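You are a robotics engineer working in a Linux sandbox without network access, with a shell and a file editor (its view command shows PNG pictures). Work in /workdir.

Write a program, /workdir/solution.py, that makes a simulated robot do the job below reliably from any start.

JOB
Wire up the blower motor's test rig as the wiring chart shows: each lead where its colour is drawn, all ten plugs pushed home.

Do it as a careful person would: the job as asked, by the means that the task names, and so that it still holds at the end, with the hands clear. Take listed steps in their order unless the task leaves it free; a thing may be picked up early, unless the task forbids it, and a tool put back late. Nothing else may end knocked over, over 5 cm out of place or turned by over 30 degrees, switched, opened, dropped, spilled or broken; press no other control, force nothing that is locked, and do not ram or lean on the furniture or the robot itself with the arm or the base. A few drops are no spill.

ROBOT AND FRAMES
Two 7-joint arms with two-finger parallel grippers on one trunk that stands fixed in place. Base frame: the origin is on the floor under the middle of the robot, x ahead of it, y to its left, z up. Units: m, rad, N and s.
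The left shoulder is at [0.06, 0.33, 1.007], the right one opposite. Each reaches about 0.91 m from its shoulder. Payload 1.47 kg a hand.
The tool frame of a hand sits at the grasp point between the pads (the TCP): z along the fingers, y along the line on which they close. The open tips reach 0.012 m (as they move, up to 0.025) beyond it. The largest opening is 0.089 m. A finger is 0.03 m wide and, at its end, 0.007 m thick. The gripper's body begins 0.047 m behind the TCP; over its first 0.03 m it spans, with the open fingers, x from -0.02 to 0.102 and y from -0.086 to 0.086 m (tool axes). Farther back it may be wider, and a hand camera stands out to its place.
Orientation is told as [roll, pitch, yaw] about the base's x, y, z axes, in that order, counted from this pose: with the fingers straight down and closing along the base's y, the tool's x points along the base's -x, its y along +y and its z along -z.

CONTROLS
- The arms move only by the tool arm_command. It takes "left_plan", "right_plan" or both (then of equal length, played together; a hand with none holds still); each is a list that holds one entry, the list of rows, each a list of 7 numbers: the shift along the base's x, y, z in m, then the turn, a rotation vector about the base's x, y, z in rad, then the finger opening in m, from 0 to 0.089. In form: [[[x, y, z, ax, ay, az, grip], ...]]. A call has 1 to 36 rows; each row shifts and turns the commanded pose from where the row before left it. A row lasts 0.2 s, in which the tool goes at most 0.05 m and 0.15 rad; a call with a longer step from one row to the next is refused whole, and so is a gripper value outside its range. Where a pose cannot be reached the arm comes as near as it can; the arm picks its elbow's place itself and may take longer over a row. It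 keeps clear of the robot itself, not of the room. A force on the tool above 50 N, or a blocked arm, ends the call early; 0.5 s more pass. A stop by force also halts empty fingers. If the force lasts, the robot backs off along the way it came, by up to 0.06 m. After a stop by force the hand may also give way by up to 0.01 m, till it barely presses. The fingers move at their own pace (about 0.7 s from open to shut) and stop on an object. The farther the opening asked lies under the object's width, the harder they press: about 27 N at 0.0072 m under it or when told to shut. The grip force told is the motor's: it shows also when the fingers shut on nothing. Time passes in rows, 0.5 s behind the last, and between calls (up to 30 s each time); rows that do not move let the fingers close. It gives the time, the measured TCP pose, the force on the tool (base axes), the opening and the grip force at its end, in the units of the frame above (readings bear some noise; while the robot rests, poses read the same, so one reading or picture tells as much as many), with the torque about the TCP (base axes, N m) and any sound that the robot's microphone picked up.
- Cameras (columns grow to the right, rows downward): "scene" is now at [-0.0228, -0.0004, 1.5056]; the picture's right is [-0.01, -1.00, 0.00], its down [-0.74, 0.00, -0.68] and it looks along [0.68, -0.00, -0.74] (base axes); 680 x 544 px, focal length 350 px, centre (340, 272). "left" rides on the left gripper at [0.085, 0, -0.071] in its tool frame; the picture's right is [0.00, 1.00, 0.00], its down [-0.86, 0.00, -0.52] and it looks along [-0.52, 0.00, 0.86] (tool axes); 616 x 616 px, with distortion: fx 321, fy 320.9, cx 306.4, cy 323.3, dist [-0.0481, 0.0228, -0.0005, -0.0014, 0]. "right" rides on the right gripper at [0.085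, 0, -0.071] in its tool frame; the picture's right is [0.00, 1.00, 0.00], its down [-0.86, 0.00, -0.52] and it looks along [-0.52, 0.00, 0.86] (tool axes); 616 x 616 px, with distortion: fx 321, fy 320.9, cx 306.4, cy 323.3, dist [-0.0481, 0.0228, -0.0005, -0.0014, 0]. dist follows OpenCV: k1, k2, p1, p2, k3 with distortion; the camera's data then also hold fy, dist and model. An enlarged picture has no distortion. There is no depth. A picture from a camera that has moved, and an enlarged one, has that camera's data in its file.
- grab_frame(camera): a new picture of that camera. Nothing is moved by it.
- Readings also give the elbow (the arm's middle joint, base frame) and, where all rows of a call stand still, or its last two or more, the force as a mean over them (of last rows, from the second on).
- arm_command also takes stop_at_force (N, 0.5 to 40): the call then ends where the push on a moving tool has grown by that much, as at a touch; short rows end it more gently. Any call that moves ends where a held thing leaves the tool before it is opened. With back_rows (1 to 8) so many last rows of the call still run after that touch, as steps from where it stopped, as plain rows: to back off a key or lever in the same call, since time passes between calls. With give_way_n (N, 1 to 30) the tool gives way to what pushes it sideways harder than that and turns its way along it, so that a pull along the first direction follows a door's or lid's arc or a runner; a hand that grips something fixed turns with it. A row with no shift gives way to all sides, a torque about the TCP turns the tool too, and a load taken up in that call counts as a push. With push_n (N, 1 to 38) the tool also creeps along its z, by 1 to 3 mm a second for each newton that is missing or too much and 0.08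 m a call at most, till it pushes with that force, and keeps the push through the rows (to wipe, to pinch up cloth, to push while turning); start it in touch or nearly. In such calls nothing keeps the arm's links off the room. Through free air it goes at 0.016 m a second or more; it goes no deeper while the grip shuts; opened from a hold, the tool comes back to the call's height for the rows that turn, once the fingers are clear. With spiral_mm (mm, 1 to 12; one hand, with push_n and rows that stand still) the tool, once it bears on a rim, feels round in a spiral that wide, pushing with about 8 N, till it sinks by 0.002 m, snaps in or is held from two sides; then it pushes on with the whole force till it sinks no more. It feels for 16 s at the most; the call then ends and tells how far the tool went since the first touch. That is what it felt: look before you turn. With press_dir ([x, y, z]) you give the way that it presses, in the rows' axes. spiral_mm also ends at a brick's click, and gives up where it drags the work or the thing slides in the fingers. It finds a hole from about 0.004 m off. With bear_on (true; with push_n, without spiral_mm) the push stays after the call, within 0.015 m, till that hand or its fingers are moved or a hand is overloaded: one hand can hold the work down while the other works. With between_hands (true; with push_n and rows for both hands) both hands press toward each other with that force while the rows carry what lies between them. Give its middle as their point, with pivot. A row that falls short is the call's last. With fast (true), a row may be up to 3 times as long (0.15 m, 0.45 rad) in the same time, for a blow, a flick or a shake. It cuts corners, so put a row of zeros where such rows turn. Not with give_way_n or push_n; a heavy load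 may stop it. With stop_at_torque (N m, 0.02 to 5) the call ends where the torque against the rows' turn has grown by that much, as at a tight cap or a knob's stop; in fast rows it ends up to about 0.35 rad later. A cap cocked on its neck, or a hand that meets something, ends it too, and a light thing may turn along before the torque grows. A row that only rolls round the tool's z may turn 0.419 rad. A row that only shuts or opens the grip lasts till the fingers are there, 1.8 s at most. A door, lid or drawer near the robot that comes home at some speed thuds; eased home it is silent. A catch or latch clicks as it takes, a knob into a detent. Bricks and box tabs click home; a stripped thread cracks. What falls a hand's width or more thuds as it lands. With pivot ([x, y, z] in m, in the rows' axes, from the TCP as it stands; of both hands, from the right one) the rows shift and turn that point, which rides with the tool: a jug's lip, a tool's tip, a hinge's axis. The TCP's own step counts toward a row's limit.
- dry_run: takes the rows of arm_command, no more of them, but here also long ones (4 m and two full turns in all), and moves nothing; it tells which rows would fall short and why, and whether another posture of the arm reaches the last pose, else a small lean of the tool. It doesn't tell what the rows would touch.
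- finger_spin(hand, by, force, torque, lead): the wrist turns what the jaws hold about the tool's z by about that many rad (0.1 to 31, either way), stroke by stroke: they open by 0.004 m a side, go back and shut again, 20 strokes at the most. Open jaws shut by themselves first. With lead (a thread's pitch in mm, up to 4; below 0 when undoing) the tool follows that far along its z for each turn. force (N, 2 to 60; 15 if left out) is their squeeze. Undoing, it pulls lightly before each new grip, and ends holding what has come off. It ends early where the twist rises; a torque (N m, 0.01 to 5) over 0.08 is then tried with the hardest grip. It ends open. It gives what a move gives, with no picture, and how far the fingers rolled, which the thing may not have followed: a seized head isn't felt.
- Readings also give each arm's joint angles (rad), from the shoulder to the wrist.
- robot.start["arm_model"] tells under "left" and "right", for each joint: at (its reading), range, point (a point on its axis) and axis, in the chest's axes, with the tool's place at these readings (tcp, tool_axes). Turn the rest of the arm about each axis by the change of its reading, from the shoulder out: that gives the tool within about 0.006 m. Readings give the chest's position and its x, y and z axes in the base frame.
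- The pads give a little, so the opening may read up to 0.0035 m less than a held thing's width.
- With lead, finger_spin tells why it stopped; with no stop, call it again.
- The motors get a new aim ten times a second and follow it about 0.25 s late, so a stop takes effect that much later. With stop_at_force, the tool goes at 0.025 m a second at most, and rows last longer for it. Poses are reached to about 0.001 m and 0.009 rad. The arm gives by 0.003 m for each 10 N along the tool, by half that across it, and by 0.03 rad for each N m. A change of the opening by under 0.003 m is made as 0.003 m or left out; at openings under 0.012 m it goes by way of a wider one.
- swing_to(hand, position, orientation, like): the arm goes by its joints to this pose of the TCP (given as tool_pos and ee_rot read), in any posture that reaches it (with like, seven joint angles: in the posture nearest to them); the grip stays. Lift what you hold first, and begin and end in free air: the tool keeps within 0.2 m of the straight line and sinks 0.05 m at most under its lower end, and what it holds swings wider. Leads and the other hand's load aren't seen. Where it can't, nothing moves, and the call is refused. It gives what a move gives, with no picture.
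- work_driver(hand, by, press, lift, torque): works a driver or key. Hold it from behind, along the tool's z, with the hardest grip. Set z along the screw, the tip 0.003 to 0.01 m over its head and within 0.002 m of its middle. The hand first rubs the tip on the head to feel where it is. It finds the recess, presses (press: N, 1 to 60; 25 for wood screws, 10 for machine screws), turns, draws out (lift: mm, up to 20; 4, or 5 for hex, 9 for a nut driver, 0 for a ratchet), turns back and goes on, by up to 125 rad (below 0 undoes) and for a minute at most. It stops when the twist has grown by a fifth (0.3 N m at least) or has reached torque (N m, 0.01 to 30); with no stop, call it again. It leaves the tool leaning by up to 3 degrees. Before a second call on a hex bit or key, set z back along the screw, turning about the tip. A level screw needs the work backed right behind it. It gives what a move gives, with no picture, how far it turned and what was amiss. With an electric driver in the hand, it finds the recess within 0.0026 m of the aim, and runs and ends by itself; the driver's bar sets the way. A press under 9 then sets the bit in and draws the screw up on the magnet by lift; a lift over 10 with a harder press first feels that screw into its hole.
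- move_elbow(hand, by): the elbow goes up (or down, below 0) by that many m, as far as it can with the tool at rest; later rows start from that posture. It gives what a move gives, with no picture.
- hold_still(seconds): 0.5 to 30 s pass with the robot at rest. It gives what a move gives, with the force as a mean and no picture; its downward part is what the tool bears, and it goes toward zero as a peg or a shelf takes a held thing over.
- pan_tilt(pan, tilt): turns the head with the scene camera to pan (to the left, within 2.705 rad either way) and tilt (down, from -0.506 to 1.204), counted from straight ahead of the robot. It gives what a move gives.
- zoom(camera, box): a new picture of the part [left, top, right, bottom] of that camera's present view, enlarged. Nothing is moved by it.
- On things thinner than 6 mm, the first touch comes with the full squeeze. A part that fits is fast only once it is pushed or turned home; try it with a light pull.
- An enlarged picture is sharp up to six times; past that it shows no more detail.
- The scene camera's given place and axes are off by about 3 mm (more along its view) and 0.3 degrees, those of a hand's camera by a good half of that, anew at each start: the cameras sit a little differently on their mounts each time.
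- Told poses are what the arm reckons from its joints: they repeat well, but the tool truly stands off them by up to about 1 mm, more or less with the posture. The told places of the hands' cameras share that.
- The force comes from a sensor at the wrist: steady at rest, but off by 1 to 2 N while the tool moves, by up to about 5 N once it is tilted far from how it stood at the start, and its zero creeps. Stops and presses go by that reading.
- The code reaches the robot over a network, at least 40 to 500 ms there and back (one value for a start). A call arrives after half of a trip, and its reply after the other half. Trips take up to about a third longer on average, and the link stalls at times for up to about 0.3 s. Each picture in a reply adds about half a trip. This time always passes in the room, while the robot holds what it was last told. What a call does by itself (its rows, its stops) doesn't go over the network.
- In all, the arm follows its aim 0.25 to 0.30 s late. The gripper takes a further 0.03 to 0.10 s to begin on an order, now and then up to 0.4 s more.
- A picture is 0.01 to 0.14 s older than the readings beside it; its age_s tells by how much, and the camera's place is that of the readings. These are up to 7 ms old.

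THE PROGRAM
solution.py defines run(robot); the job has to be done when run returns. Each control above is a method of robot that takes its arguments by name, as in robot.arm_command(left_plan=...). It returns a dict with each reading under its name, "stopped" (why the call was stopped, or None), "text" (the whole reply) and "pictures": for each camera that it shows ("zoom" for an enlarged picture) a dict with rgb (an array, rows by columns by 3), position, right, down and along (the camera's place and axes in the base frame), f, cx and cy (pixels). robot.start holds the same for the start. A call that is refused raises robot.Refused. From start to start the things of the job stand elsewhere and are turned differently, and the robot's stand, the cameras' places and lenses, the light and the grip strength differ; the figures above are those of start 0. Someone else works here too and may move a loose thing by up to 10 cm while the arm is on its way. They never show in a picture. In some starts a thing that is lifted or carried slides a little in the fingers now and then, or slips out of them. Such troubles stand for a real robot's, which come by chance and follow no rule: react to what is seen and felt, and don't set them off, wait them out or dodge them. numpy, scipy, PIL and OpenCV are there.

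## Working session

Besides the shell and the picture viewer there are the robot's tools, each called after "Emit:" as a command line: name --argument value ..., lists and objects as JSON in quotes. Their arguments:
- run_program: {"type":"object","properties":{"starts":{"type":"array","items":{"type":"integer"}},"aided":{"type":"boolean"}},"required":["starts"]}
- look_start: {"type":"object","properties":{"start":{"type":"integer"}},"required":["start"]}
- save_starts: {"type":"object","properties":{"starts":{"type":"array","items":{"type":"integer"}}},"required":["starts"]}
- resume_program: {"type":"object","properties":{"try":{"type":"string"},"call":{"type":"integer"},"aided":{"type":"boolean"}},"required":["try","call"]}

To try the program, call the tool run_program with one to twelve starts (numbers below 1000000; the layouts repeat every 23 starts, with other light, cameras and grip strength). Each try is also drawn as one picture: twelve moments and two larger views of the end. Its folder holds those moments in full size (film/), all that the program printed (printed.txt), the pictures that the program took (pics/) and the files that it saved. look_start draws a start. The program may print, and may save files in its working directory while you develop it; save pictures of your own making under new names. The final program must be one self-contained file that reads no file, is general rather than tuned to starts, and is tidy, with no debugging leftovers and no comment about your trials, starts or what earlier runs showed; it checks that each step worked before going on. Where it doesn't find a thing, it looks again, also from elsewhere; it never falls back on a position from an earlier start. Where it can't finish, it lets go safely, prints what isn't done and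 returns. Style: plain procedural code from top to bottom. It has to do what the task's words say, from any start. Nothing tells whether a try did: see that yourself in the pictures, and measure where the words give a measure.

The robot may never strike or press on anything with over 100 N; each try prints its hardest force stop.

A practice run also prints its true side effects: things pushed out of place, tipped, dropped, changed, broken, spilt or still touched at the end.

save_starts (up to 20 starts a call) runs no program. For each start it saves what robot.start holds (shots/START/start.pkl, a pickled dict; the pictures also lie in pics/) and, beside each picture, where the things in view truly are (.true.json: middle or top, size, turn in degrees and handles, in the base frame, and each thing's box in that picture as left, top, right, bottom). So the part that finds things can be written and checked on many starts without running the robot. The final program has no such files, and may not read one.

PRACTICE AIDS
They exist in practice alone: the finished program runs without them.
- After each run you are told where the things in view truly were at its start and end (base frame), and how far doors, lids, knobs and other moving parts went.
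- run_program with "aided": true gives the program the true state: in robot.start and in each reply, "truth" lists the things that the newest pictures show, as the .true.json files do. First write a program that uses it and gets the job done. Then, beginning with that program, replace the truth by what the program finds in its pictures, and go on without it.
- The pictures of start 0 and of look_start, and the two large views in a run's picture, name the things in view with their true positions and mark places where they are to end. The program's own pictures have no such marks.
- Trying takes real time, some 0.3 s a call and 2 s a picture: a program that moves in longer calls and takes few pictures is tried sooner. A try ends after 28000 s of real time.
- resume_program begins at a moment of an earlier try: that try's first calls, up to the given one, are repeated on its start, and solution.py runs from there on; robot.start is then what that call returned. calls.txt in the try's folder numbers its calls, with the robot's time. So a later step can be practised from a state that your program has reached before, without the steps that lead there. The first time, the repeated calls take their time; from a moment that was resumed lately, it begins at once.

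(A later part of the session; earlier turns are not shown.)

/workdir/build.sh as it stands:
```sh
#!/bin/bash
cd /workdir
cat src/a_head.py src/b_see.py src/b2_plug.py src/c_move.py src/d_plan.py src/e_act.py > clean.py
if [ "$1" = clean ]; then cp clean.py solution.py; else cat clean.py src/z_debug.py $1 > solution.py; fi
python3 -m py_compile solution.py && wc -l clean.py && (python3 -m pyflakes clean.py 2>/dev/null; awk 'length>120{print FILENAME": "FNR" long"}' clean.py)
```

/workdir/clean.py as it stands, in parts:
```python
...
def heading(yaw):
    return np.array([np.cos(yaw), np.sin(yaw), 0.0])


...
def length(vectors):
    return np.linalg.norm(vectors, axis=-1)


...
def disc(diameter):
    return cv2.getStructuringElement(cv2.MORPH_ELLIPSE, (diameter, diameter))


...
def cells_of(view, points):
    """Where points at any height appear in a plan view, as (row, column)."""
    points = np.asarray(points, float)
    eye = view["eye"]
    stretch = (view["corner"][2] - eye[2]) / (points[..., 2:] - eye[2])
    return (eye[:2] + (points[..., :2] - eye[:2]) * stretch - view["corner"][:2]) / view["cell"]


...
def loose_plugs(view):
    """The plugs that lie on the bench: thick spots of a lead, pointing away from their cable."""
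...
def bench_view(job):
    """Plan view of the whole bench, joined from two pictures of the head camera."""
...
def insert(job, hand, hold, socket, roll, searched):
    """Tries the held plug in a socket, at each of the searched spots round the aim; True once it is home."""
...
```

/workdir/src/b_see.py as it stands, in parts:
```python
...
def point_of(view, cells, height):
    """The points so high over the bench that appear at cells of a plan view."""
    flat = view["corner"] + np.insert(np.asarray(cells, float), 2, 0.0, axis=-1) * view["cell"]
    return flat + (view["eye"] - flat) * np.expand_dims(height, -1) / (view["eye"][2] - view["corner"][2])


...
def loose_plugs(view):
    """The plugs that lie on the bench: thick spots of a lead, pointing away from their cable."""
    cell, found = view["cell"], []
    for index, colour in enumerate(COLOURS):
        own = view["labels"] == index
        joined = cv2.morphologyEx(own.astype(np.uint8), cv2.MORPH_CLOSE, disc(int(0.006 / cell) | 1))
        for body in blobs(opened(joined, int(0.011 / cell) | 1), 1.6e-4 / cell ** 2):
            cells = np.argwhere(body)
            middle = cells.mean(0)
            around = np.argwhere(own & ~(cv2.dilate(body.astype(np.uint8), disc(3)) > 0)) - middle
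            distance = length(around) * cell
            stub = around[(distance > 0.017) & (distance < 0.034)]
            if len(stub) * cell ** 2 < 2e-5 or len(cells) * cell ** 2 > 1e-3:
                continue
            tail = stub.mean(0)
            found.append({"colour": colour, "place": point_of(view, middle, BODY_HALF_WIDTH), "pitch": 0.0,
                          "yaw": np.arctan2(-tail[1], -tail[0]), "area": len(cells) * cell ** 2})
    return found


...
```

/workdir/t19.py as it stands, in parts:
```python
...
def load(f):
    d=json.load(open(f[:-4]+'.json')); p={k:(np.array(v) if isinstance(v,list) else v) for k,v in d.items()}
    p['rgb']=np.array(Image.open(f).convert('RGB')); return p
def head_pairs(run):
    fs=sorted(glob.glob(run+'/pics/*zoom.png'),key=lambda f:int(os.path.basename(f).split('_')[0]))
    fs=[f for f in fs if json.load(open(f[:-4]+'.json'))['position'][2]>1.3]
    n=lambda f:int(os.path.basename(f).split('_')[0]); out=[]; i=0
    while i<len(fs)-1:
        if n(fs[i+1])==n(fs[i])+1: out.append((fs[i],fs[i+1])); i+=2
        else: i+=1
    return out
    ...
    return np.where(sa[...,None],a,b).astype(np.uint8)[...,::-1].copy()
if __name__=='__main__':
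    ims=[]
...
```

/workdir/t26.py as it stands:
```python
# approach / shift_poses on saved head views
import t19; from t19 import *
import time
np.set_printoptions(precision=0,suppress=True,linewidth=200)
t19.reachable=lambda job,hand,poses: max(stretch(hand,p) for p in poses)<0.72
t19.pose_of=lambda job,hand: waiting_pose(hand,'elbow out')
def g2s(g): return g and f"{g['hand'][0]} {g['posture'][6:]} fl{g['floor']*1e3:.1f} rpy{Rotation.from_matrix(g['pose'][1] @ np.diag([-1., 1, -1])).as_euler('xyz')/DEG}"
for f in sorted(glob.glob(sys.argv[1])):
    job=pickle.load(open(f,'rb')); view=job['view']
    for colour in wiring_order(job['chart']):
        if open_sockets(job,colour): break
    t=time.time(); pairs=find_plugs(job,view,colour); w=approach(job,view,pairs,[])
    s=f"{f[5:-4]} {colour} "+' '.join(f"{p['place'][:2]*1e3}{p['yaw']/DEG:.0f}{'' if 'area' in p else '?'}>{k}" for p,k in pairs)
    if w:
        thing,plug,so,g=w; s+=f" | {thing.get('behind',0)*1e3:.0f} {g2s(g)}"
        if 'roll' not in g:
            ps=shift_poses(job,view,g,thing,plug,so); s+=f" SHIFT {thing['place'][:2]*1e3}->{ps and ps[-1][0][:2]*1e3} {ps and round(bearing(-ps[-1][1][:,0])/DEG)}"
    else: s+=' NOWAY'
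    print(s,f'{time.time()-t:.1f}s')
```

```bash
cd /workdir && python3 - <<'E'
s=open('t26.py').read()
s=s.replace("""for f in sorted(glob.glob(sys.argv[1])):
    job=pickle.load(open(f,'rb')); view=job['view']
""","""def head_view(pair,job):
    pics=[load(f) for f in pair]
    for p in pics: p['position']=p['position']+job['bias']['scene']
    it=iter(pics); t19.head_picture=lambda job,pts: next(it); return bench_view(job)
for f in sorted(glob.glob(sys.argv[1])):
    job=pickle.load(open(f,'rb'))
    if 'view' in job: view=job['view']
    else:
        run=os.path.dirname(f); P=head_pairs(run); J=sorted(glob.glob(run+'/job_*.pkl')); view=head_view(P[len(P)-len(J)+J.index(f)],job)
""")
open('t26.py','w').write(s)
E
python3 - <<'E'
import glob,sys
sys.path.insert(0,'/workdir')
import os; os.chdir('/workdir')
from t19 import *
for r in glob.glob('runs/014_*'): print(r,len(head_pairs(r)),len(glob.glob(r+'/job_*')))
E
python3 t26.py 'runs/014_start1*/job_*.pkl' | cut -c1-170
```

```text
runs/014_start5 24 23
runs/014_start1 23 21
runs/014_start22 31 29
runs/014_start15 32 30
runs/014_start4 24 23
runs/014_start0 27 25
014_start1/job_0035 blue [571. -42.]-86>9 [575. 304.]89>7 | 0 r out fl1.0 rpy[ -0. -10. -86.] 0.1s
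014_start1/job_0071 blue [ 572. -107.]79>7 | 0 r out fl1.0 rpy[  0. -10.  69.] 0.1s
014_start1/job_0109 red [ 638. -152.]97>0 [ 687. -494.]-77>2 | 0 l out fl1.0 rpy[-10.   0.  97.] SHIFT [ 638. -152.]->[570. -35.] 90 0.1s
014_start1/job_0129 red [540. -89.]76>0 [ 646. -399.]-55>2 | 0 l out fl1.0 rpy[  0. -10.  76.] 0.1s
014_start1/job_0166 red [599. -65.]-74>2 | 0 r out fl1.0 rpy[  0. -10. -74.] 0.1s
014_start1/job_0202 green [521. -32.]-89>8 [539. 314.]87>5 | 0 r out fl1.0 rpy[  0. -10. -89.] 0.0s
014_start1/job_0239 green [553. -56.]84>5 | 0 l out fl1.0 rpy[  0. -10.  84.] 0.1s
014_start1/job_0277 yellow [659.  58.]-81>4 [634. 404.]93>1 | 0 l out fl1.0 rpy[  0. -10.  93.] 0.2s
014_start1/job_0295 yellow [668.  59.]-81>4 [634. 404.]94>1 | 0 l out fl1.0 rpy[  0. -10.  94.] 0.2s
014_start1/job_0297 yellow [668.  59.]-81>4 [634. 404.]94>1 | 0 l out fl1.0 rpy[  0. -10.  94.] 0.2s
014_start1/job_0299 yellow [668.  59.]-81>4 [634. 404.]94>1 | 0 l out fl1.0 rpy[ -0. -10.  94.] 0.2s
014_start1/job_0301 yellow [668.  59.]-81>4 [634. 404.]94>1 | 0 l out fl1.0 rpy[ -0. -10.  94.] 0.2s
014_start1/job_0343 yellow [655.  29.]-2>4 | 0 l out fl1.0 rpy[ -0. -10.  -2.] 0.0s
014_start1/job_0392 black [597. -24.]68>3 [ 572. -373.]-87>6 | 0 l out fl1.0 rpy[  0. -10.  68.] 0.0s
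014_start1/job_0409 black [596. -26.]70>3 [ 572. -373.]-89>6 | 0 l out fl1.0 rpy[  0. -10.  70.] 0.0s
014_start1/job_0427 black [593. -21.]74>3 [ 572. -373.]-89>6 | 0 l out fl1.0 rpy[  0. -10.  74.] 0.0s
014_start1/job_0446 black [592. -20.]74>3 [ 572. -373.]-89>6 | 0 l out fl1.0 rpy[ -0. -10.  74.] 0.0s
014_start1/job_0466 black [ 564. -340.]53>3 [543. -18.]69>3 | 0 r out fl1.0 rpy[  0. -10.  53.] 0.0s
014_start1/job_0492 black [543. -18.]72>3 [ 564. -340.]-36>6 | 0 l out fl1.0 rpy[  0. -10.  72.] 0.0s
014_start1/job_0530 black [ 558. -247.]-78>6 | 0 r out fl1.0 rpy[ -0. -10. -78.] 0.0s
014_start1/job_0556 black [ 622. -212.]-30>6 | 0 r out fl1.0 rpy[  0. -10. -30.] 0.0s
014_start15/job_0035 blue [521.  45.]-92>9 [560. 391.]84>7 | 0 r out fl1.0 rpy[  0. -10. -92.] 0.1s
014_start15/job_0084 blue [558. -13.]85>7 | 0 r in fl1.0 rpy[  0. -10.  85.] 0.1s
014_start15/job_0120 red [ 655. -122.]81>0 [ 602. -465.]-95>2 | 0 l out fl1.0 rpy[-18.   0.  81.] SHIFT [ 655. -122.]->[506. -94.] 81 0.1s
014_start15/job_0138 red [ 655. -122.]81>0 [ 602. -465.]-95>2 | 0 l out fl1.0 rpy[-18.   0.  81.] SHIFT [ 655. -122.]->[506. -94.] 81 0.1s
014_start15/job_0156 red [ 655. -122.]81>0 [ 602. -465.]-95>2 | 0 l out fl1.0 rpy[-18.   0.  81.] SHIFT [ 655. -122.]->[506. -94.] 81 0.1s
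014_start15/job_0174 red [ 655. -122.]81>0 [ 602. -465.]-95>2 | 0 l out fl1.0 rpy[-18.   0.  81.] SHIFT [ 655. -122.]->[506. -94.] 81 0.1s
014_start15/job_0193 red [ 655. -122.]80>0 [ 602. -465.]-95>2 | 0 l out fl1.0 rpy[-18.   0.  80.] SHIFT [ 655. -122.]->[506. -94.] 80 0.1s
014_start15/job_0230 red [ 624. -105.]-47>0 | 0 l out fl1.0 rpy[  0. -10. -47.] 0.1s
014_start15/job_0267 green [650. 304.]-86>8 [612. -33.]-87>8 | 0 r out fl1.0 rpy[  0. -10. -87.] 0.1s
014_start15/job_0269 green [649. 304.]-87>8 [612. -33.]-88>8 | 0 r out fl1.0 rpy[ -0. -10. -88.] 0.1s
014_start15/job_0271 green [650. 304.]-87>8 [612. -33.]-88>8 | 0 r out fl1.0 rpy[  0. -10. -88.] 0.1s
014_start15/job_0273 green [650. 304.]-86>8 [612. -33.]-88>8 | 0 r out fl1.0 rpy[  0. -10. -88.] 0.1s
014_start15/job_0275 green [650. 304.]-86>8 [612. -33.]-88>8 | 0 r out fl1.0 rpy[  0. -10. -88.] 0.1s
014_start15/job_0292 green [650. 304.]-87>8 [612. -33.]-88>8 | 0 r out fl1.0 rpy[  0. -10. -88.] 0.1s
014_start15/job_0309 green [650. 304.]-87>8 [612. -33.]-87>8 | 0 r out fl1.0 rpy[  0. -10. -87.] 0.1s
014_start15/job_0327 green [650. 304.]-86>8 [612. -33.]-88>8 | 0 r out fl1.0 rpy[  0. -10. -88.] 0.1s
014_start15/job_0345 green [650. 304.]-87>8 [613. -33.]-88>8 | 0 r out fl1.0 rpy[  0. -10. -88.] 0.1s
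014_start15/job_0363 green [650. 304.]-83>8 [613. -33.]-87>8 | 0 r out fl1.0 rpy[  0. -10. -87.] 0.1s
014_start15/job_0365 green [650. 304.]-84>8 [613. -33.]-87>8 | 0 r out fl1.0 rpy[  0. -10. -87.] 0.1s
014_start15/job_0367 green [650. 304.]-84>8 [613. -33.]-87>8 | 0 r out fl1.0 rpy[  0. -10. -87.] 0.1s
014_start15/job_0369 green [650. 304.]-84>8 [613. -33.]-87>8 | 0 r out fl1.0 rpy[ -0. -10. -87.] 0.1s
014_start15/job_0404 green [647. 303.]-96>8 [613. -33.]-87>8 | 0 r out fl1.0 rpy[  0. -10. -87.] 0.1s
014_start15/job_0423 green [647. 303.]-95>8 [613. -33.]-88>8 | 0 r out fl1.0 rpy[  0. -10. -88.] 0.1s
014_start15/job_0433 green [647. 303.]-95>8 [613. -33.]-88>8 | 0 r out fl1.0 rpy[  0. -10. -88.] 0.1s
014_start15/job_0443 green [647. 303.]-96>8 [613. -33.]-87>8 | 0 r out fl1.0 rpy[  0. -10. -87.] 0.1s
014_start15/job_0453 green [647. 303.]-96>8 [613. -33.]-87>8 | 0 r out fl1.0 rpy[ -0. -10. -87.] 0.1s
014_start15/job_0463 green [647. 303.]-96>8 [613. -33.]-87>8 | 0 r out fl1.0 rpy[  0. -10. -87.] 0.1s
014_start15/job_0473 green [647. 303.]-96>8 [613. -33.]-87>8 | 0 r out fl1.0 rpy[ -0. -10. -87.] 0.1s
014_start15/job_0493 green [647. 303.]-96>8 [611. -33.]-94>8 | 0 r out fl1.0 rpy[  0. -10. -94.] 0.1s
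014_start15/job_0530 green [647. 303.]-96>8 [611. -33.]-93>8 | 0 r out fl1.0 rpy[  0. -10. -93.] 0.1s
```

```bash
cd /workdir && cat > t27.py <<'E'
# head view RGB + labels: t27.py run:call ...
import t19; from t19 import *
PAL=np.array([(0,0,255),(0,220,255),(0,170,0),(255,80,0),(0,0,0),(200,200,200),(110,110,110)],np.uint8)
def head_view(pair,job):
    pics=[load(f) for f in pair]
    for p in pics: p['position']=p['position']+job['bias']['scene']
    it=iter(pics); t19.head_picture=lambda job,pts: next(it); return bench_view(job)
def view_of(run,call):
    run='runs/'+run; f=f'{run}/job_{int(call):04d}.pkl'; job=pickle.load(open(f,'rb'))
    P=head_pairs(run); J=sorted(glob.glob(run+'/job_*.pkl'))
    return job,head_view(P[len(P)-len(J)+J.index(f)],job)
if __name__=='__main__':
    rows=[]; lab='-l' in sys.argv
    for a in sys.argv[1:]:
        if a=='-l': continue
        job,v=view_of(*a.split(':')); s=np.s_[60:360,200:1400]
        im=np.uint8(np.clip(v['tint'][...,::-1]*170,0,255)); L=PAL[v['labels']].copy()
        for p in loose_plugs(v):
            q=cells_of(v,[p['place'],p['place']+0.035*heading(p['yaw'])]).astype(int)[:,::-1]
            cv2.arrowedLine(L if lab else im,tuple(map(int,q[0])),tuple(map(int,q[1])),(255,0,255),1)
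        im=im[s][::-1,::-1].copy(); cv2.putText(im,a,(5,15),0,0.5,(0,0,255),1)
        rows.append(im)
        if lab: rows.append(L[s][::-1,::-1])
    cv2.imwrite('v/a.png',np.vstack(rows))
E
python3 t27.py -l 014_start15:267 014_start1:277
```

```text
(no output)
```

View /workdir/v/a.png

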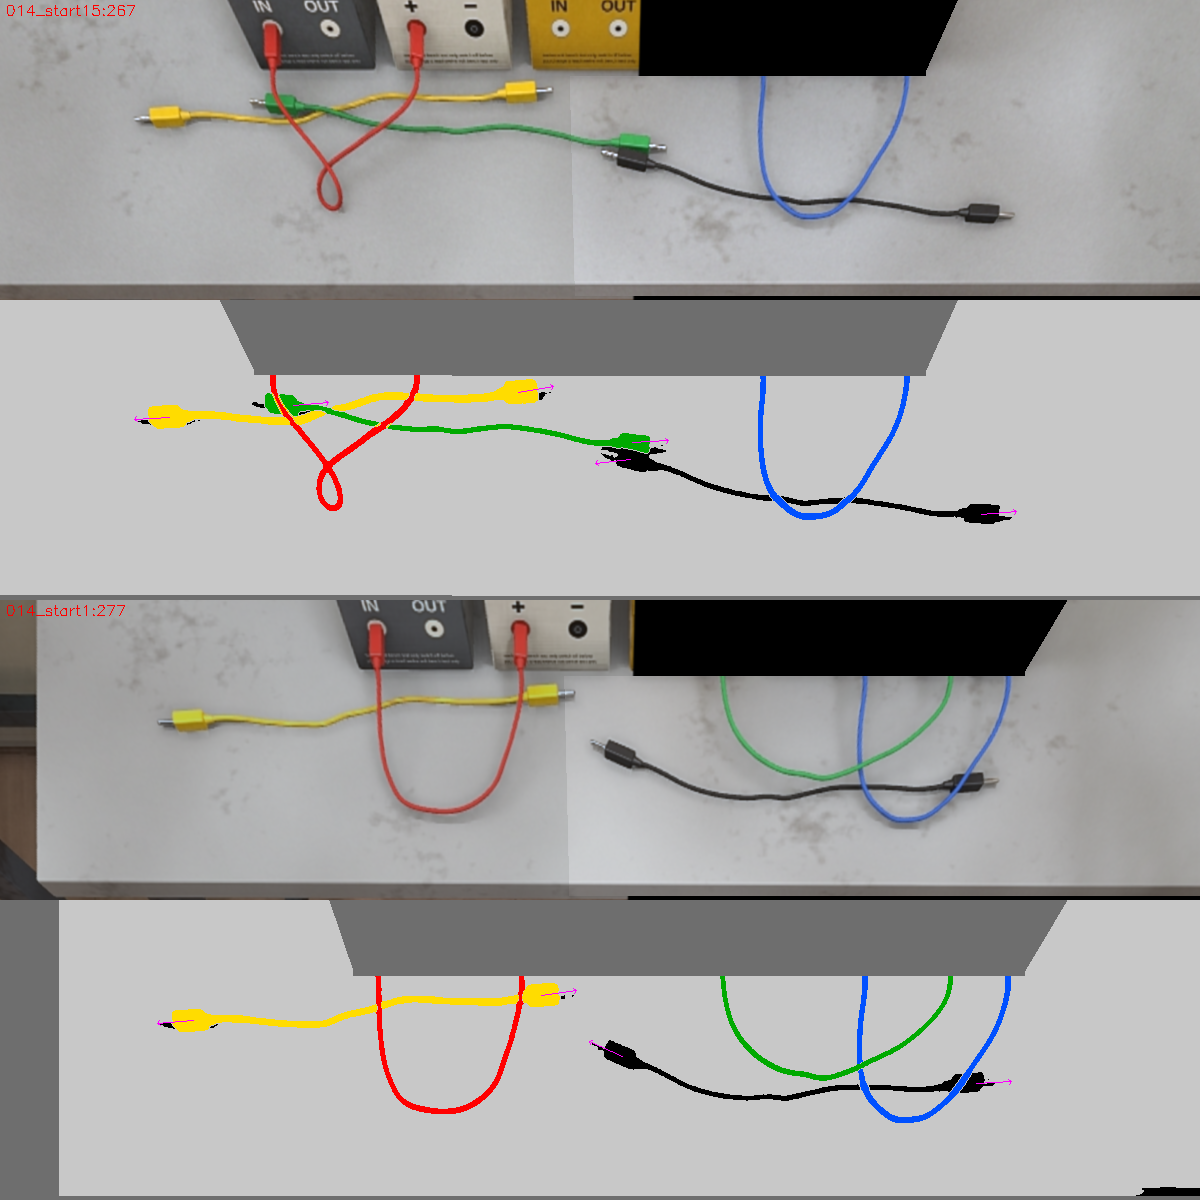

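```bash
cd /workdir && python3 - <<'E'
p='src/b_see.py'
s=open(p).read()
old=s[s.index("            around = np.argwhere(own & ~(cv2.dilate"):s.index("            found.append({\"colour\": colour, \"place\": point_of(view, middle")]
new="""            around = np.argwhere(own & ~(cv2.dilate(body.astype(np.uint8), disc(3)) > 0)) - middle
            distance = length(around) * cell
            behind = around @ around[(distance > 0.028) & (distance < 0.055)].sum(0) >= 0
            stub = around[(distance > 0.017) & (distance < 0.036) & behind]
            if len(stub) * cell ** 2 < 2e-5 or len(cells) * cell ** 2 > 1e-3:
                continue
            tail = stub.mean(0)
"""
s=s.replace(old,new)
open(p,'w').write(s)
E
./build.sh; python3 t26.py 'runs/014_start15/job_0267.pkl' | cut -c1-170;  python3 t26.py 'runs/014_start[45]/job_*.pkl' | cut -c1-170 | awk 'NR%2'
```

```text
1203 clean.py
014_start15/job_0267 green [612. -33.]-88>8 [650. 304.]82>5 | 0 r out fl1.0 rpy[  0. -10. -88.] 0.1s
014_start4/job_0035 blue  NOWAY 0.0s
014_start4/job_0099 blue [ 591. -108.]73>7 | 0 r out fl1.0 rpy[  0. -10.  63.] 0.0s
014_start4/job_0153 blue [ 608. -250.]1>7 | 0 r out fl1.0 rpy[ -0. -10.   1.] 0.0s
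014_start4/job_0206 red [658. -48.]79>0 [ 608. -388.]-97>2 | 0 l out fl1.0 rpy[-18.   0.  79.] SHIFT [658. -48.]->[564. -28.] 79 0.1s
014_start4/job_0242 red [664. -48.]80>0 [ 608. -388.]-97>2 | 0 r out fl1.0 rpy[  8. -10. -98.] 0.1s
014_start4/job_0261 red [664. -48.]81>0 [ 613. -390.]-98>2 | 0 r out fl1.0 rpy[  8. -10. -99.] 0.1s
014_start4/job_0299 red [659. -87.]71>0 [ 558. -418.]-94>2 | 0 l out fl1.0 rpy[-18.   0.  71.] SHIFT [659. -87.]->[560. -72.] 71 0.1s
014_start4/job_0354 red [665. -90.]67>0 [ 558. -417.]-96>2 | 120 r out fl0.7 rpy[ 0.  0. 62.] SHIFT [ 612. -196.]->[499.  89.] 62 0.1s
014_start4/job_0418 red [666. -90.]67>0 [ 558. -417.]-96>2 | 120 r out fl0.7 rpy[ 0.  0. 62.] SHIFT [ 612. -197.]->[499.  43.] 62 0.1s
014_start4/job_0452 red [666. -90.]67>0 [ 558. -417.]-96>2 | 120 r out fl0.7 rpy[ 0.  0. 62.] SHIFT [ 612. -197.]->[499.  43.] 62 0.1s
014_start4/job_0516 red [666. -90.]67>0 [ 558. -417.]-96>2 | 120 r out fl0.7 rpy[ 0.  0. 62.] SHIFT [ 612. -197.]->[499.  43.] 62 0.1s
014_start4/job_0589 red [664. -88.]56>0 [ 556. -406.]-87>2 | 120 r out fl0.7 rpy[ 0.  0. 61.] SHIFT [ 597. -186.]->[ 589. -561.] 61 0.2s
014_start5/job_0055 blue [593. 136.]-87>9 [602. 480.]88>7 | 0 r out fl1.0 rpy[  8. -10. -78.] 0.1s
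014_start5/job_0093 blue [568.  -9.]129?>7 | 0 r in fl1.0 rpy[  0. -10. 129.] 0.1s
014_start5/job_0149 blue [557.  11.]112>7 | 0 r in fl1.0 rpy[  0. -10. 112.] 0.1s
014_start5/job_0234 blue [557.  10.]111>7 | 0 r in fl1.0 rpy[  0. -10. 111.] 0.1s
014_start5/job_0279 blue [558.   9.]112>7 | 0 r in fl1.0 rpy[  0. -10. 112.] 0.1s
014_start5/job_0315 blue [558.   8.]112>7 | 0 r in fl1.0 rpy[  0. -10. 112.] 0.1s
014_start5/job_0373 blue [557.   8.]113>7 | 0 r in fl1.0 rpy[  0. -10. 113.] 0.0s
014_start5/job_0410 blue [556.   9.]120>7 | 0 r in fl1.0 rpy[  0. -10. 120.] 0.0s
014_start5/job_0482 blue [555.   7.]120>7 | 0 r in fl1.0 rpy[  0. -10. 120.] 0.1s
014_start5/job_0544 blue [555.   7.]120>7 | 0 r in fl1.0 rpy[  0. -10. 120.] 0.0s
014_start5/job_0608 blue [549.   9.]123>7 | 0 r in fl1.0 rpy[  0. -10. 123.] 0.0s
```

Emit:
run_program --starts '[0,22,4,5,15,2]' --aided true

```text
start 0: the program ran to its end; ended at 1015 s after 685 calls; force stops 0; side effects: none; picture: runs/015_start0/film.png
truly, at the start (base frame, m): green test lead middle [0.66, 0.305, 0.723]; green plug middle [0.671, 0.488, 0.726], turned -4.0 degrees; green plug middle [0.647, 0.122, 0.726], turned 176.0 degrees; red test lead middle [0.563, -0.138, 0.723]; red plug middle [0.522, 0.041, 0.726], turned 13.0 degrees; red plug middle [0.604, -0.316, 0.726], turned -167.0 degrees; blue test lead middle [0.639, 0.173, 0.723]; blue plug middle [0.678, 0.352, 0.726], turned -17.0 degrees; blue plug middle [0.612, -0.009, 0.726], turned 173.0 degrees; black test lead middle [0.57, -0.241, 0.723]; black plug middle [0.548, -0.059, 0.726], turned 6.0 degrees; black plug middle [0.593, -0.423, 0.726], turned -173.0 degrees; yellow test lead middle [0.572, 0.251, 0.723]; yellow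 plug middle [0.555, 0.434, 0.726], turned 5.0 degrees; yellow plug middle [0.589, 0.069, 0.726], turned -175.0 degrees
truly, at the end (base frame, m): green test lead middle [0.599, -0.122, 0.753]; green plug middle [0.683, -0.017, 0.765], turned -90.0 degrees; green plug middle [0.683, -0.233, 0.765], turned -90.0 degrees; red test lead middle [0.587, 0.245, 0.747]; red plug middle [0.683, 0.307, 0.765], turned -90.0 degrees; red plug middle [0.683, 0.172, 0.765], turned -90.0 degrees; blue test lead middle [0.587, -0.213, 0.745]; blue plug middle [0.683, -0.152, 0.765], turned -90.0 degrees; blue plug middle [0.683, -0.287, 0.765], turned -90.0 degrees; black test lead middle [0.599, 0.014, 0.752]; black plug middle [0.683, 0.118, 0.765], turned -90.0 degrees; black plug middle [0.683, -0.098, 0.765], turned -90.0 degrees; yellow test lead middle [0.599, 0.148, 0.752]; yellow plug middle [0.683, 0.253, 0.765], turned -90.0 degrees; yellow plug middle [0.682, 0.037, 0.765], turned -90.0 degrees
All ten plugs are home.
blu9 look look NOWAY shift red0 shift shift red2 notake shiftFAIL notake shiftFAIL NOWAY yel4 shift yel1 bla3 bla6 check7 look notake shiftFAIL notake cable9FAIL cable9 blu7 gre8 cable4 gre5 check10 1411s

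start 22: the program ran to its end; ended at 1920 s after 1326 calls; force stops 0; side effects: none; picture: runs/015_start22/film.png
truly, at the start (base frame, m): green test lead middle [0.589, 0.465, 0.723]; green plug middle [0.526, 0.637, 0.726], turned 19.0 degrees; green plug middle [0.676, 0.304, 0.726], turned -146.0 degrees; red test lead middle [0.634, -0.169, 0.723]; red plug middle [0.654, 0.014, 0.726], turned -6.0 degrees; red plug middle [0.617, -0.351, 0.726], turned 177.0 degrees; blue test lead middle [0.56, 0.352, 0.723]; blue plug middle [0.538, 0.534, 0.726], turned 7.0 degrees; blue plug middle [0.582, 0.17, 0.726], turned -173.0 degrees; black test lead middle [0.598, -0.1, 0.723]; black plug middle [0.552, 0.078, 0.726], turned 14.0 degrees; black plug middle [0.645, -0.277, 0.726], turned -163.0 degrees; yellow test lead middle [0.622, 0.379, 0.724]; yellow plug middle [0.596, 0.56, 0.726], turned 9.0 degrees; yellow plug middle [0.657, 0.199, 0.726], turned -168.0 degrees
truly, at the end (base frame, m): green test lead middle [0.608, 0.134, 0.758]; green plug middle [0.683, 0.083, 0.765], turned -91.0 degrees; green plug middle [0.562, 0.035, 0.728], turned -169.0 degrees; red test lead middle [0.631, 0.285, 0.756]; red plug middle [0.683, 0.407, 0.765], turned -89.0 degrees; red plug middle [0.682, 0.272, 0.765], turned -90.0 degrees; blue test lead middle [0.586, -0.114, 0.749]; blue plug middle [0.683, -0.052, 0.765], turned -90.0 degrees; black test lead middle [0.597, 0.112, 0.756]; black plug middle [0.682, 0.218, 0.765], turned -90.0 degrees; black plug middle [0.683, 0.002, 0.765], turned -91.0 degrees; yellow test lead middle [0.623, 0.27, 0.751]; yellow plug middle [0.669, 0.419, 0.727], turned 156.0 degrees; yellow plug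 middle [0.639, 0.279, 0.728], turned 175.0 degrees
Not done: red plug in socket 1, yellow plug in socket 2, yellow plug in socket 5, green plug in socket 9
shift blu9 shift blu7 shift red0 shift shift shift shift shift red2 gre5 gre8FAIL gre8FAIL gre8FAIL gre8FAIL gre8FAIL gre8FAIL shiftFAIL shift gre8FAIL shiftFAIL gre8FAIL shiftFAIL shift look notake shiftFAIL NOWAY bla6 bla3 check7 gre8FAIL gre8FAIL gre8FAIL cable9FAIL cable9FAIL NOWAY look look NOWAY check7 gre8FAIL gre8FAIL gre8FAIL shiftFAIL shiftFAIL gre8FAIL cable9FAIL cable9FAIL gre8FAIL cable4FAIL cable4FAIL cable10FAIL cable9FAIL NOWAY look NOWAY stuck push0 check6 3159s

start 4: the program ran to its end; ended at 1137 s after 810 calls; force stops 0; side effects: none; picture: runs/015_start4/film.png
truly, at the start (base frame, m): green test lead middle [0.622, 0.035, 0.723]; green plug middle [0.636, 0.218, 0.726], turned -4.0 degrees; green plug middle [0.607, -0.148, 0.726], turned 175.0 degrees; red test lead middle [0.64, -0.22, 0.724]; red plug middle [0.663, -0.039, 0.726], turned -10.0 degrees; red plug middle [0.61, -0.401, 0.726], turned 169.0 degrees; blue test lead middle [0.616, 0.207, 0.723]; blue plug middle [0.666, 0.383, 0.726], turned -16.0 degrees; blue plug middle [0.565, 0.031, 0.726], turned 164.0 degrees; black test lead middle [0.64, -0.344, 0.723]; black plug middle [0.667, -0.164, 0.726], turned -18.0 degrees; black plug middle [0.629, -0.526, 0.726], turned 175.0 degrees; yellow test lead middle [0.68, 0.255, 0.723]; yellow plug middle [0.719, 0.435, 0.726], turned -10.0 degrees; yellow plug middle [0.659, 0.073, 0.726], turned -180.0 degrees
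truly, at the end (base frame, m): green test lead middle [0.602, -0.213, 0.757]; green plug middle [0.683, -0.117, 0.765], turned -90.0 degrees; green plug middle [0.683, -0.333, 0.765], turned -91.0 degrees; red test lead middle [0.604, 0.153, 0.755]; red plug middle [0.683, 0.207, 0.765], turned 90.0 degrees; red plug middle [0.683, 0.072, 0.765], turned -90.0 degrees; blue test lead middle [0.588, -0.305, 0.749]; blue plug middle [0.683, -0.252, 0.765], turned -90.0 degrees; blue plug middle [0.683, -0.387, 0.765], turned -90.0 degrees; black test lead middle [0.597, -0.09, 0.757]; black plug middle [0.683, 0.018, 0.765], turned 130.0 degrees; black plug middle [0.683, -0.198, 0.765], turned -112.0 degrees; yellow test lead middle [0.616, 0.154, 0.741]; yellow plug middle [0.683, 0.153, 0.765], turned -90.0 degrees; yellow plug middle [0.675, 0.037, 0.726], turned -41.0 degrees
Not done: yellow plug in socket 5
blu9 blu7 look look shift look look look red2 notake red0FAIL red0 shift cable4 shift shift shift gre5 shift shift gre8 look notake shiftFAIL yel1 look look cable22 NOWAY look cable4FAIL shift bla3 shift bla6 check9 NOWAY check9 NOWAY check9 1591s

start 5: the program ran to its end; ended at 935 s after 647 calls; force stops 0; side effects: rig yellow lead a on the floor; rig yellow lead b on the floor; picture: runs/015_start5/film.png
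truly, at the start (base frame, m): green test lead middle [0.631, 0.136, 0.723]; green plug middle [0.63, 0.32, 0.726], turned 0.0 degrees; green plug middle [0.633, -0.047, 0.726], turned -180.0 degrees; red test lead middle [0.608, -0.296, 0.723]; red plug middle [0.646, -0.116, 0.726], turned -10.0 degrees; red plug middle [0.576, -0.477, 0.726], turned 176.0 degrees; blue test lead middle [0.599, 0.31, 0.723]; blue plug middle [0.606, 0.493, 0.726], turned -2.0 degrees; blue plug middle [0.595, 0.127, 0.726], turned 178.0 degrees; black test lead middle [0.594, -0.303, 0.724]; black plug middle [0.551, -0.128, 0.726], turned 3.0 degrees; black plug middle [0.656, -0.475, 0.726], turned -163.0 degrees; yellow test lead middle [0.583, 0.21, 0.724]; yellow plug middle [0.625, 0.387, 0.726], turned -14.0 degrees; yellow plug middle [0.541, 0.031, 0.726], turned 166.0 degrees
truly, at the end (base frame, m): green test lead middle [0.597, -0.122, 0.754]; green plug middle [0.683, -0.017, 0.765], turned -89.0 degrees; green plug middle [0.683, -0.233, 0.765], turned -91.0 degrees; red test lead middle [0.586, 0.244, 0.749]; red plug middle [0.683, 0.307, 0.765], turned -90.0 degrees; red plug middle [0.683, 0.172, 0.765], turned -90.0 degrees; blue test lead middle [0.586, -0.217, 0.747]; blue plug middle [0.683, -0.152, 0.765], turned -90.0 degrees; blue plug middle [0.683, -0.287, 0.765], turned -90.0 degrees; black test lead middle [0.579, 0.02, 0.735]; black plug middle [0.683, 0.118, 0.765], turned -90.0 degrees; black plug middle [0.58, -0.153, 0.726], turned -169.0 degrees; yellow test lead middle [0.409, 0.157, 0.004]; yellow plug middle [0.321, -0.002, 0.006], turned -22.0 degrees; yellow plug middle [0.525, 0.298, 0.006], turned 135.0 degrees
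Not done: yellow plug in socket 2, yellow plug in socket 5, black plug in socket 7
shift shift blu9 shift shift shift shift shift blu7 shift red0 shift red2 look shift gre8 gre5 NOWAY bla3 shiftFAIL lost look NOWAY check7 NOWAY lost NOWAY check7 NOWAY lost NOWAY check7 1367s

start 15: the program ran to its end; ended at 1383 s after 904 calls; force stops 0; side effects: none; picture: runs/015_start15/film.png
truly, at the start (base frame, m): green test lead middle [0.632, 0.14, 0.723]; green plug middle [0.653, 0.322, 0.726], turned -7.0 degrees; green plug middle [0.612, -0.042, 0.726], turned 174.0 degrees; red test lead middle [0.63, -0.291, 0.723]; red plug middle [0.659, -0.11, 0.726], turned -9.0 degrees; red plug middle [0.603, -0.472, 0.726], turned 171.0 degrees; blue test lead middle [0.544, 0.217, 0.723]; blue plug middle [0.564, 0.4, 0.726], turned -6.0 degrees; blue plug middle [0.523, 0.035, 0.726], turned 173.0 degrees; black test lead middle [0.558, -0.271, 0.723]; black plug middle [0.576, -0.088, 0.726], turned -6.0 degrees; black plug middle [0.54, -0.453, 0.726], turned 174.0 degrees; yellow test lead middle [0.652, 0.253, 0.723]; yellow plug middle [0.64, 0.436, 0.726], turned 4.0 degrees; yellow plug middle [0.665, 0.07, 0.726], turned -176.0 degrees
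truly, at the end (base frame, m): green test lead middle [0.598, -0.123, 0.753]; green plug middle [0.683, -0.017, 0.765], turned -90.0 degrees; green plug middle [0.683, -0.233, 0.765], turned -90.0 degrees; red test lead middle [0.592, 0.249, 0.747]; red plug middle [0.683, 0.307, 0.765], turned -41.0 degrees; red plug middle [0.683, 0.172, 0.765], turned -90.0 degrees; blue test lead middle [0.586, -0.214, 0.747]; blue plug middle [0.683, -0.152, 0.765], turned -90.0 degrees; blue plug middle [0.683, -0.287, 0.765], turned -90.0 degrees; black test lead middle [0.598, 0.012, 0.755]; black plug middle [0.683, 0.118, 0.765], turned -90.0 degrees; black plug middle [0.683, -0.098, 0.765], turned -90.0 degrees; yellow test lead middle [0.594, 0.145, 0.745]; yellow plug middle [0.508, 0.25, 0.728], turned 4.0 degrees; yellow plug middle [0.683, 0.037, 0.765], turned -90.0 degrees
Not done: yellow plug in socket 2
blu9 blu7 look look red2 red0 gre8 cable6 gre5 notake shiftFAIL shift shift yel4 shift shift notake yel1FAIL shift notake yel1FAIL shift notake yel1FAIL notake shiftFAIL NOWAY shift bla3 shift bla6 check9 notake yel1FAIL notake shiftFAIL NOWAY check9 notake yel1FAIL shift notake yel1FAIL shift notake yel1FAIL shift notake yel1FAIL notake shiftFAIL NOWAY check9 1882s

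start 2: the program ran to its end; ended at 1046 s after 668 calls; force stops 0; side effects: none; picture: runs/015_start2/film.png
truly, at the start (base frame, m): green test lead middle [0.54, 0.3, 0.723]; green plug middle [0.564, 0.482, 0.726], turned -7.0 degrees; green plug middle [0.517, 0.118, 0.726], turned 173.0 degrees; red test lead middle [0.603, -0.109, 0.723]; red plug middle [0.657, 0.066, 0.726], turned -17.0 degrees; red plug middle [0.55, -0.285, 0.726], turned 163.0 degrees; blue test lead middle [0.682, 0.324, 0.723]; blue plug middle [0.718, 0.504, 0.726], turned -11.0 degrees; blue plug middle [0.646, 0.144, 0.726], turned 169.0 degrees; black test lead middle [0.611, -0.255, 0.723]; black plug middle [0.65, -0.076, 0.726], turned -12.0 degrees; black plug middle [0.573, -0.434, 0.726], turned 168.0 degrees; yellow test lead middle [0.598, 0.203, 0.723]; yellow plug middle [0.646, 0.38, 0.726], turned -15.0 degrees; yellow plug middle [0.551, 0.025, 0.726], turned 165.0 degrees
truly, at the end (base frame, m): green test lead middle [0.598, -0.123, 0.753]; green plug middle [0.683, -0.017, 0.765], turned -90.0 degrees; green plug middle [0.683, -0.233, 0.765], turned -90.0 degrees; red test lead middle [0.59, 0.223, 0.741]; red plug middle [0.683, 0.307, 0.765], turned -90.0 degrees; red plug middle [0.683, 0.172, 0.765], turned -90.0 degrees; blue test lead middle [0.587, -0.21, 0.747]; blue plug middle [0.682, -0.152, 0.765], turned -90.0 degrees; blue plug middle [0.683, -0.287, 0.765], turned -90.0 degrees; black test lead middle [0.598, 0.011, 0.755]; black plug middle [0.683, 0.118, 0.765], turned -90.0 degrees; black plug middle [0.683, -0.098, 0.765], turned -90.0 degrees; yellow test lead middle [0.6, 0.148, 0.752]; yellow plug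 middle [0.683, 0.253, 0.765], turned -90.0 degrees; yellow plug middle [0.683, 0.037, 0.765], turned -90.0 degrees
All ten plugs are home.
shift blu9 blu7 notake shiftFAIL shift red0 look look look look cable14FAIL cable14 notake shiftFAIL cable6 red2 gre8 shift gre5 yel4 shift yel1 shift bla3 cable6 bla6 check10 1452s
```

```bash
cd /workdir; grep -E "find|->|approach|shift to|EVENT|refined" runs/015_start5/log.txt | grep -v hold | head -70 | cut -c1-150; ls runs/015_start5/job_* | xargs -n1 basename | tr '\n' ' '
```

```text
[  50.5 c35] == find blue 
      blue [592.4 136.7 726.2] yaw -87 pitch 0 ERR [-2.9  1.3  0.2] 5 0 -> 9 
      blue [601.1 480.4 726.2] yaw 88 pitch 0 ERR [-4.6 -4.1  0.2] -0 0 -> 7
[  50.5 c36] approach ('plug', array([592.4, 136.7, 726.2]))
[  57.8 c42] refined blue [596.7 137.1 726.2] yaw -91 pitch 0 seen 1.00 bare 0.00 ERR [1.4 1.6 0.2] 1 0
[  57.8 c44] shift to [498.6  99.1 747.2] dry 0
[  76.1 c52] EVENT shift
[  80.2 c55] == find blue 
      blue [496.1 102.2 726.2] yaw -103 pitch 0 ERR [-2.3  1.1  0.2] 3 0 -> 9 
      blue [602.3 430.1 726.2] yaw 79 pitch 0 ERR [-4.1 -3.6  0.2] 0 0 -> 7
[  80.2 c56] approach ('plug', array([496.1, 102.2, 726.2]))
[  87.3 c62] refined blue [500.1 102.9 726.2] yaw -106 pitch 0 seen 1.00 bare 0.00 ERR [1.7 1.7 0.2] -0 0
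[  87.3 c64] shift to [558.6 -29.1 747.2] dry 0
[ 108.2 c72] EVENT shift
[ 112.6 c75] == find blue 
      blue [556.6 -35.3 726.2] yaw -90 pitch 0 ERR [-2.1  1.3  0.2] 5 0 -> 9 
      blue [572.4 309.8 726.2] yaw 88 pitch 0 ERR [-3.8 -2.7  0.2] -3 0 -> 7
[ 112.6 c76] approach ('plug', array([556.6, -35.3, 726.2]))
[ 120.7 c82] refined blue [560.3 -34.7 726.2] yaw -95 pitch 0 seen 1.00 bare 0.00 ERR [1.5 1.8 0.2] 0 0
[ 166.4 c107] EVENT blu9
[ 171.2 c111] == find blue 
      blue [566.4  -8.7 726.2] yaw 100 pitch 0 ERR [-2.5 -1.4  0.2] -3 0 -> 7
[ 171.2 c111] approach ('plug', array([566.4,  -8.7, 726.2]))
[ 183.2 c118] refined blue [568.   -9.7 726.2] yaw 103 pitch 0 seen 0.94 bare 0.02 ERR [-0.9 -2.4  0.2] 0 0
[ 183.2 c120] shift to [498.6 -37.7 747.2] dry 0
[ 200.6 c128] EVENT shift
[ 209.4 c132] == find blue 
      blue [495.2 -51.7 726.2] yaw 117 pitch 0 ERR [-2.6 -0.2  0.2] 28 0 -> 7 GUESS
[ 209.4 c132] approach ('plug', array([495.2, -51.7, 726.2]))
[ 221.7 c139] refined blue [498.1 -54.6 726.2] yaw 90 pitch 0 seen 0.92 bare 0.03 ERR [ 0.2 -3.1  0.2] 1 0
[ 221.7 c141] shift to [573.6 -46.6 747.2] dry 0
[ 240.3 c150] EVENT shift
[ 250.8 c154] == find blue 
      blue [572.8 -54.2 726.2] yaw 85 pitch 0 ERR [-2.5 -2.8 -0.1] -0 2 -> 7
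[ 250.8 c154] approach ('plug', array([572.8, -54.2, 726.2]))
[ 262.6 c161] refined blue [573.8 -53.7 726.2] yaw 85 pitch 0 seen 1.00 bare 0.01 ERR [-1.4 -2.2 -0.1] -0 2
[ 262.6 c163] shift to [514.3 -45.7 747.2] dry 0
[ 279.9 c171] EVENT shift
[ 289.7 c175] == find blue 
      blue [510.8 -54.  726.2] yaw 84 pitch 0 ERR [-2.5 -2.5  0.2] -1 0 -> 7
[ 289.7 c175] approach ('plug', array([510.8, -54. , 726.2]))
[ 301.4 c182] refined blue [512.1 -54.6 726.2] yaw 85 pitch 0 seen 1.00 bare 0.00 ERR [-1.1 -3.1  0.2] 0 0
[ 301.4 c184] shift to [574.3 -61.6 747.2] dry 0
[ 318.1 c192] EVENT shift
[ 327.4 c196] == find blue 
      blue [575.7 -65.5 726.2] yaw 74 pitch 0 ERR [-1.  -1.8 -2. ] 7 8 -> 7
[ 327.4 c197] approach ('plug', array([575.7, -65.5, 726.2]))
[ 340.1 c204] refined blue [575.9 -64.5 726.2] yaw 68 pitch 0 seen 1.00 bare 0.00 ERR [-0.9 -0.7 -2. ] 1 8
[ 340.1 c206] shift to [512.5 -52.3 747.2] dry 0
[ 356.9 c214] EVENT shift
[ 366.5 c218] == find blue 
      blue [511.  -50.1 726.2] yaw 78 pitch 0 ERR [-3.3 -1.8  0.2] 0 0 -> 7
[ 366.5 c219] approach ('plug', array([511. , -50.1, 726.2]))
[ 374.9 c225] refined blue [511.8 -50.5 726.2] yaw 79 pitch 0 seen 1.00 bare 0.00 ERR [-2.4 -2.2  0.2] 1 0
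[ 414.9 c252] EVENT blu7
[ 419.2 c255] == find red 
      red [ 641.7 -127.3  726.2] yaw 80 pitch 0 ERR [-2.9 -2.9  0.2] -0 0 -> 0 
      red [ 575.2 -468.7  726.2] yaw -89 pitch 0 ERR [-1.4 -0.2  0.2] 5 0 -> 2
[ 419.2 c256] approach ('plug', array([ 641.7, -127.3,  726.2]))
[ 426.2 c262] refined red [ 645.4 -124.7  726.2] yaw 81 pitch 0 seen 0.93 bare 0.03 ERR [ 0.8 -0.3  0.2] 1 0
[ 426.2 c264] shift to [550.4 -36.5 751.2] dry 0
[ 444.9 c272] EVENT shift
[ 449.5 c275] == find red 
      red [556.8 -36.5 726.2] yaw 88 pitch 0 ERR [-0.9 -2.2 -2. ] 7 8 -> 0 
      red [ 584.6 -376.6  726.2] yaw -78 pitch 0 ERR [-2.4 -0.   0.2] 5 0 -> 2
[ 449.5 c276] approach ('plug', array([556.8, -36.5, 726.2]))
[ 457.6 c282] refined red [559.3 -33.7 726.2] yaw 82 pitch 0 seen 1.00 bare 0.00 ERR [ 1.6  0.7 -2. ] 1 8
[ 506.1 c306] EVENT red0
[ 510.3 c310] == find red 
      red [559.5  25.  726.2] yaw -97 pitch 0 ERR [-2.3  0.7  0.2] 5 0 -> 2
job_0035.pkl job_0055.pkl job_0075.pkl job_0111.pkl job_0132.pkl job_0154.pkl job_0175.pkl job_0196.pkl job_0218.pkl job_0255.pkl job_0275.pkl job_0310.pkl job_0331.pkl job_0369.pkl job_0379.pkl job_0399.pkl job_0434.pkl job_0472.pkl job_0474.pkl job_0510.pkl job_0531.pkl job_0541.pkl job_0551.pkl job_0576.pkl job_0578.pkl job_0588.pkl job_0612.pkl job_0614.pkl job_0624.pkl 
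```

```bash
cd /workdir && grep -vE "^\[.*\]       f |hold|swing" runs/015_start5/log.txt | sed -n 6,32p | cut -c1-190; python3 t27.py 015_start5:35 015_start5:55 015_start5:111 015_start5:154 015_start5:218
```

```text
[  50.5 c33] rig right [686.8  11.6 720.2] yaw 0.09 bias [ 0.1  0.  -0.4]
[  50.5 c33] rig scene [688.6   9.7 720.2] yaw 0.00 bias [-3.4  5.2  0.2]
[  50.5 c35] == find blue 
      blue [592.4 136.7 726.2] yaw -87 pitch 0 ERR [-2.9  1.3  0.2] 5 0 -> 9 
      blue [601.1 480.4 726.2] yaw 88 pitch 0 ERR [-4.6 -4.1  0.2] -0 0 -> 7
[  50.5 c36] seating_grip 9 right out [588.4 147.9 750.5] rpy [  8.1  -9.9 -88.8] op 20 fl 1 off [-6.9 26.2] roll 0 dry 0
[  50.5 c36] approach ('plug', array([592.4, 136.7, 726.2]))
[  57.8 c42] refined blue [596.7 137.1 726.2] yaw -91 pitch 0 seen 1.00 bare 0.00 ERR [1.4 1.6 0.2] 1 0
[  57.8 c42] seating_grip 9 None dry 0
[  57.8 c43] shifting_grip 0 right out [596.5 129.1 746.2] rpy [  0.    0.  -91.4] op 20 fl 1 off [ 8. 20.] roll 0 dry 0
[  57.8 c44] shift to [498.6  99.1 747.2] dry 0
[  65.5 c48] take True gap 0.0119
[  76.1 c52] EVENT shift
[  80.2 c55] == find blue 
      blue [496.1 102.2 726.2] yaw -103 pitch 0 ERR [-2.3  1.1  0.2] 3 0 -> 9 
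      blue [602.3 430.1 726.2] yaw 79 pitch 0 ERR [-4.1 -3.6  0.2] 0 0 -> 7
[  80.2 c56] seating_grip 9 right out [498.5 112.9 748.4] rpy [   0.   -10.  -102.9] op 20 fl 1 off [-6.9 23.8] roll 0 dry 0
[  80.2 c56] approach ('plug', array([496.1, 102.2, 726.2]))
[  87.3 c62] refined blue [500.1 102.9 726.2] yaw -106 pitch 0 seen 1.00 bare 0.00 ERR [1.7 1.7 0.2] -0 0
[  87.3 c62] seating_grip 9 None dry 0
[  87.3 c63] shifting_grip 0 right out [500.9 105.8 746.2] rpy [   0.     0.  -106.4] op 20 fl 1 off [-3. 20.] roll 0 dry 0
[  87.3 c64] shift to [558.6 -29.1 747.2] dry 0
[  95.1 c68] take True gap 0.0119
[ 108.2 c72] EVENT shift
[ 112.6 c75] == find blue 
      blue [556.6 -35.3 726.2] yaw -90 pitch 0 ERR [-2.1  1.3  0.2] 5 0 -> 9 
      blue [572.4 309.8 726.2] yaw 88 pitch 0 ERR [-3.8 -2.7  0.2] -3 0 -> 7
```

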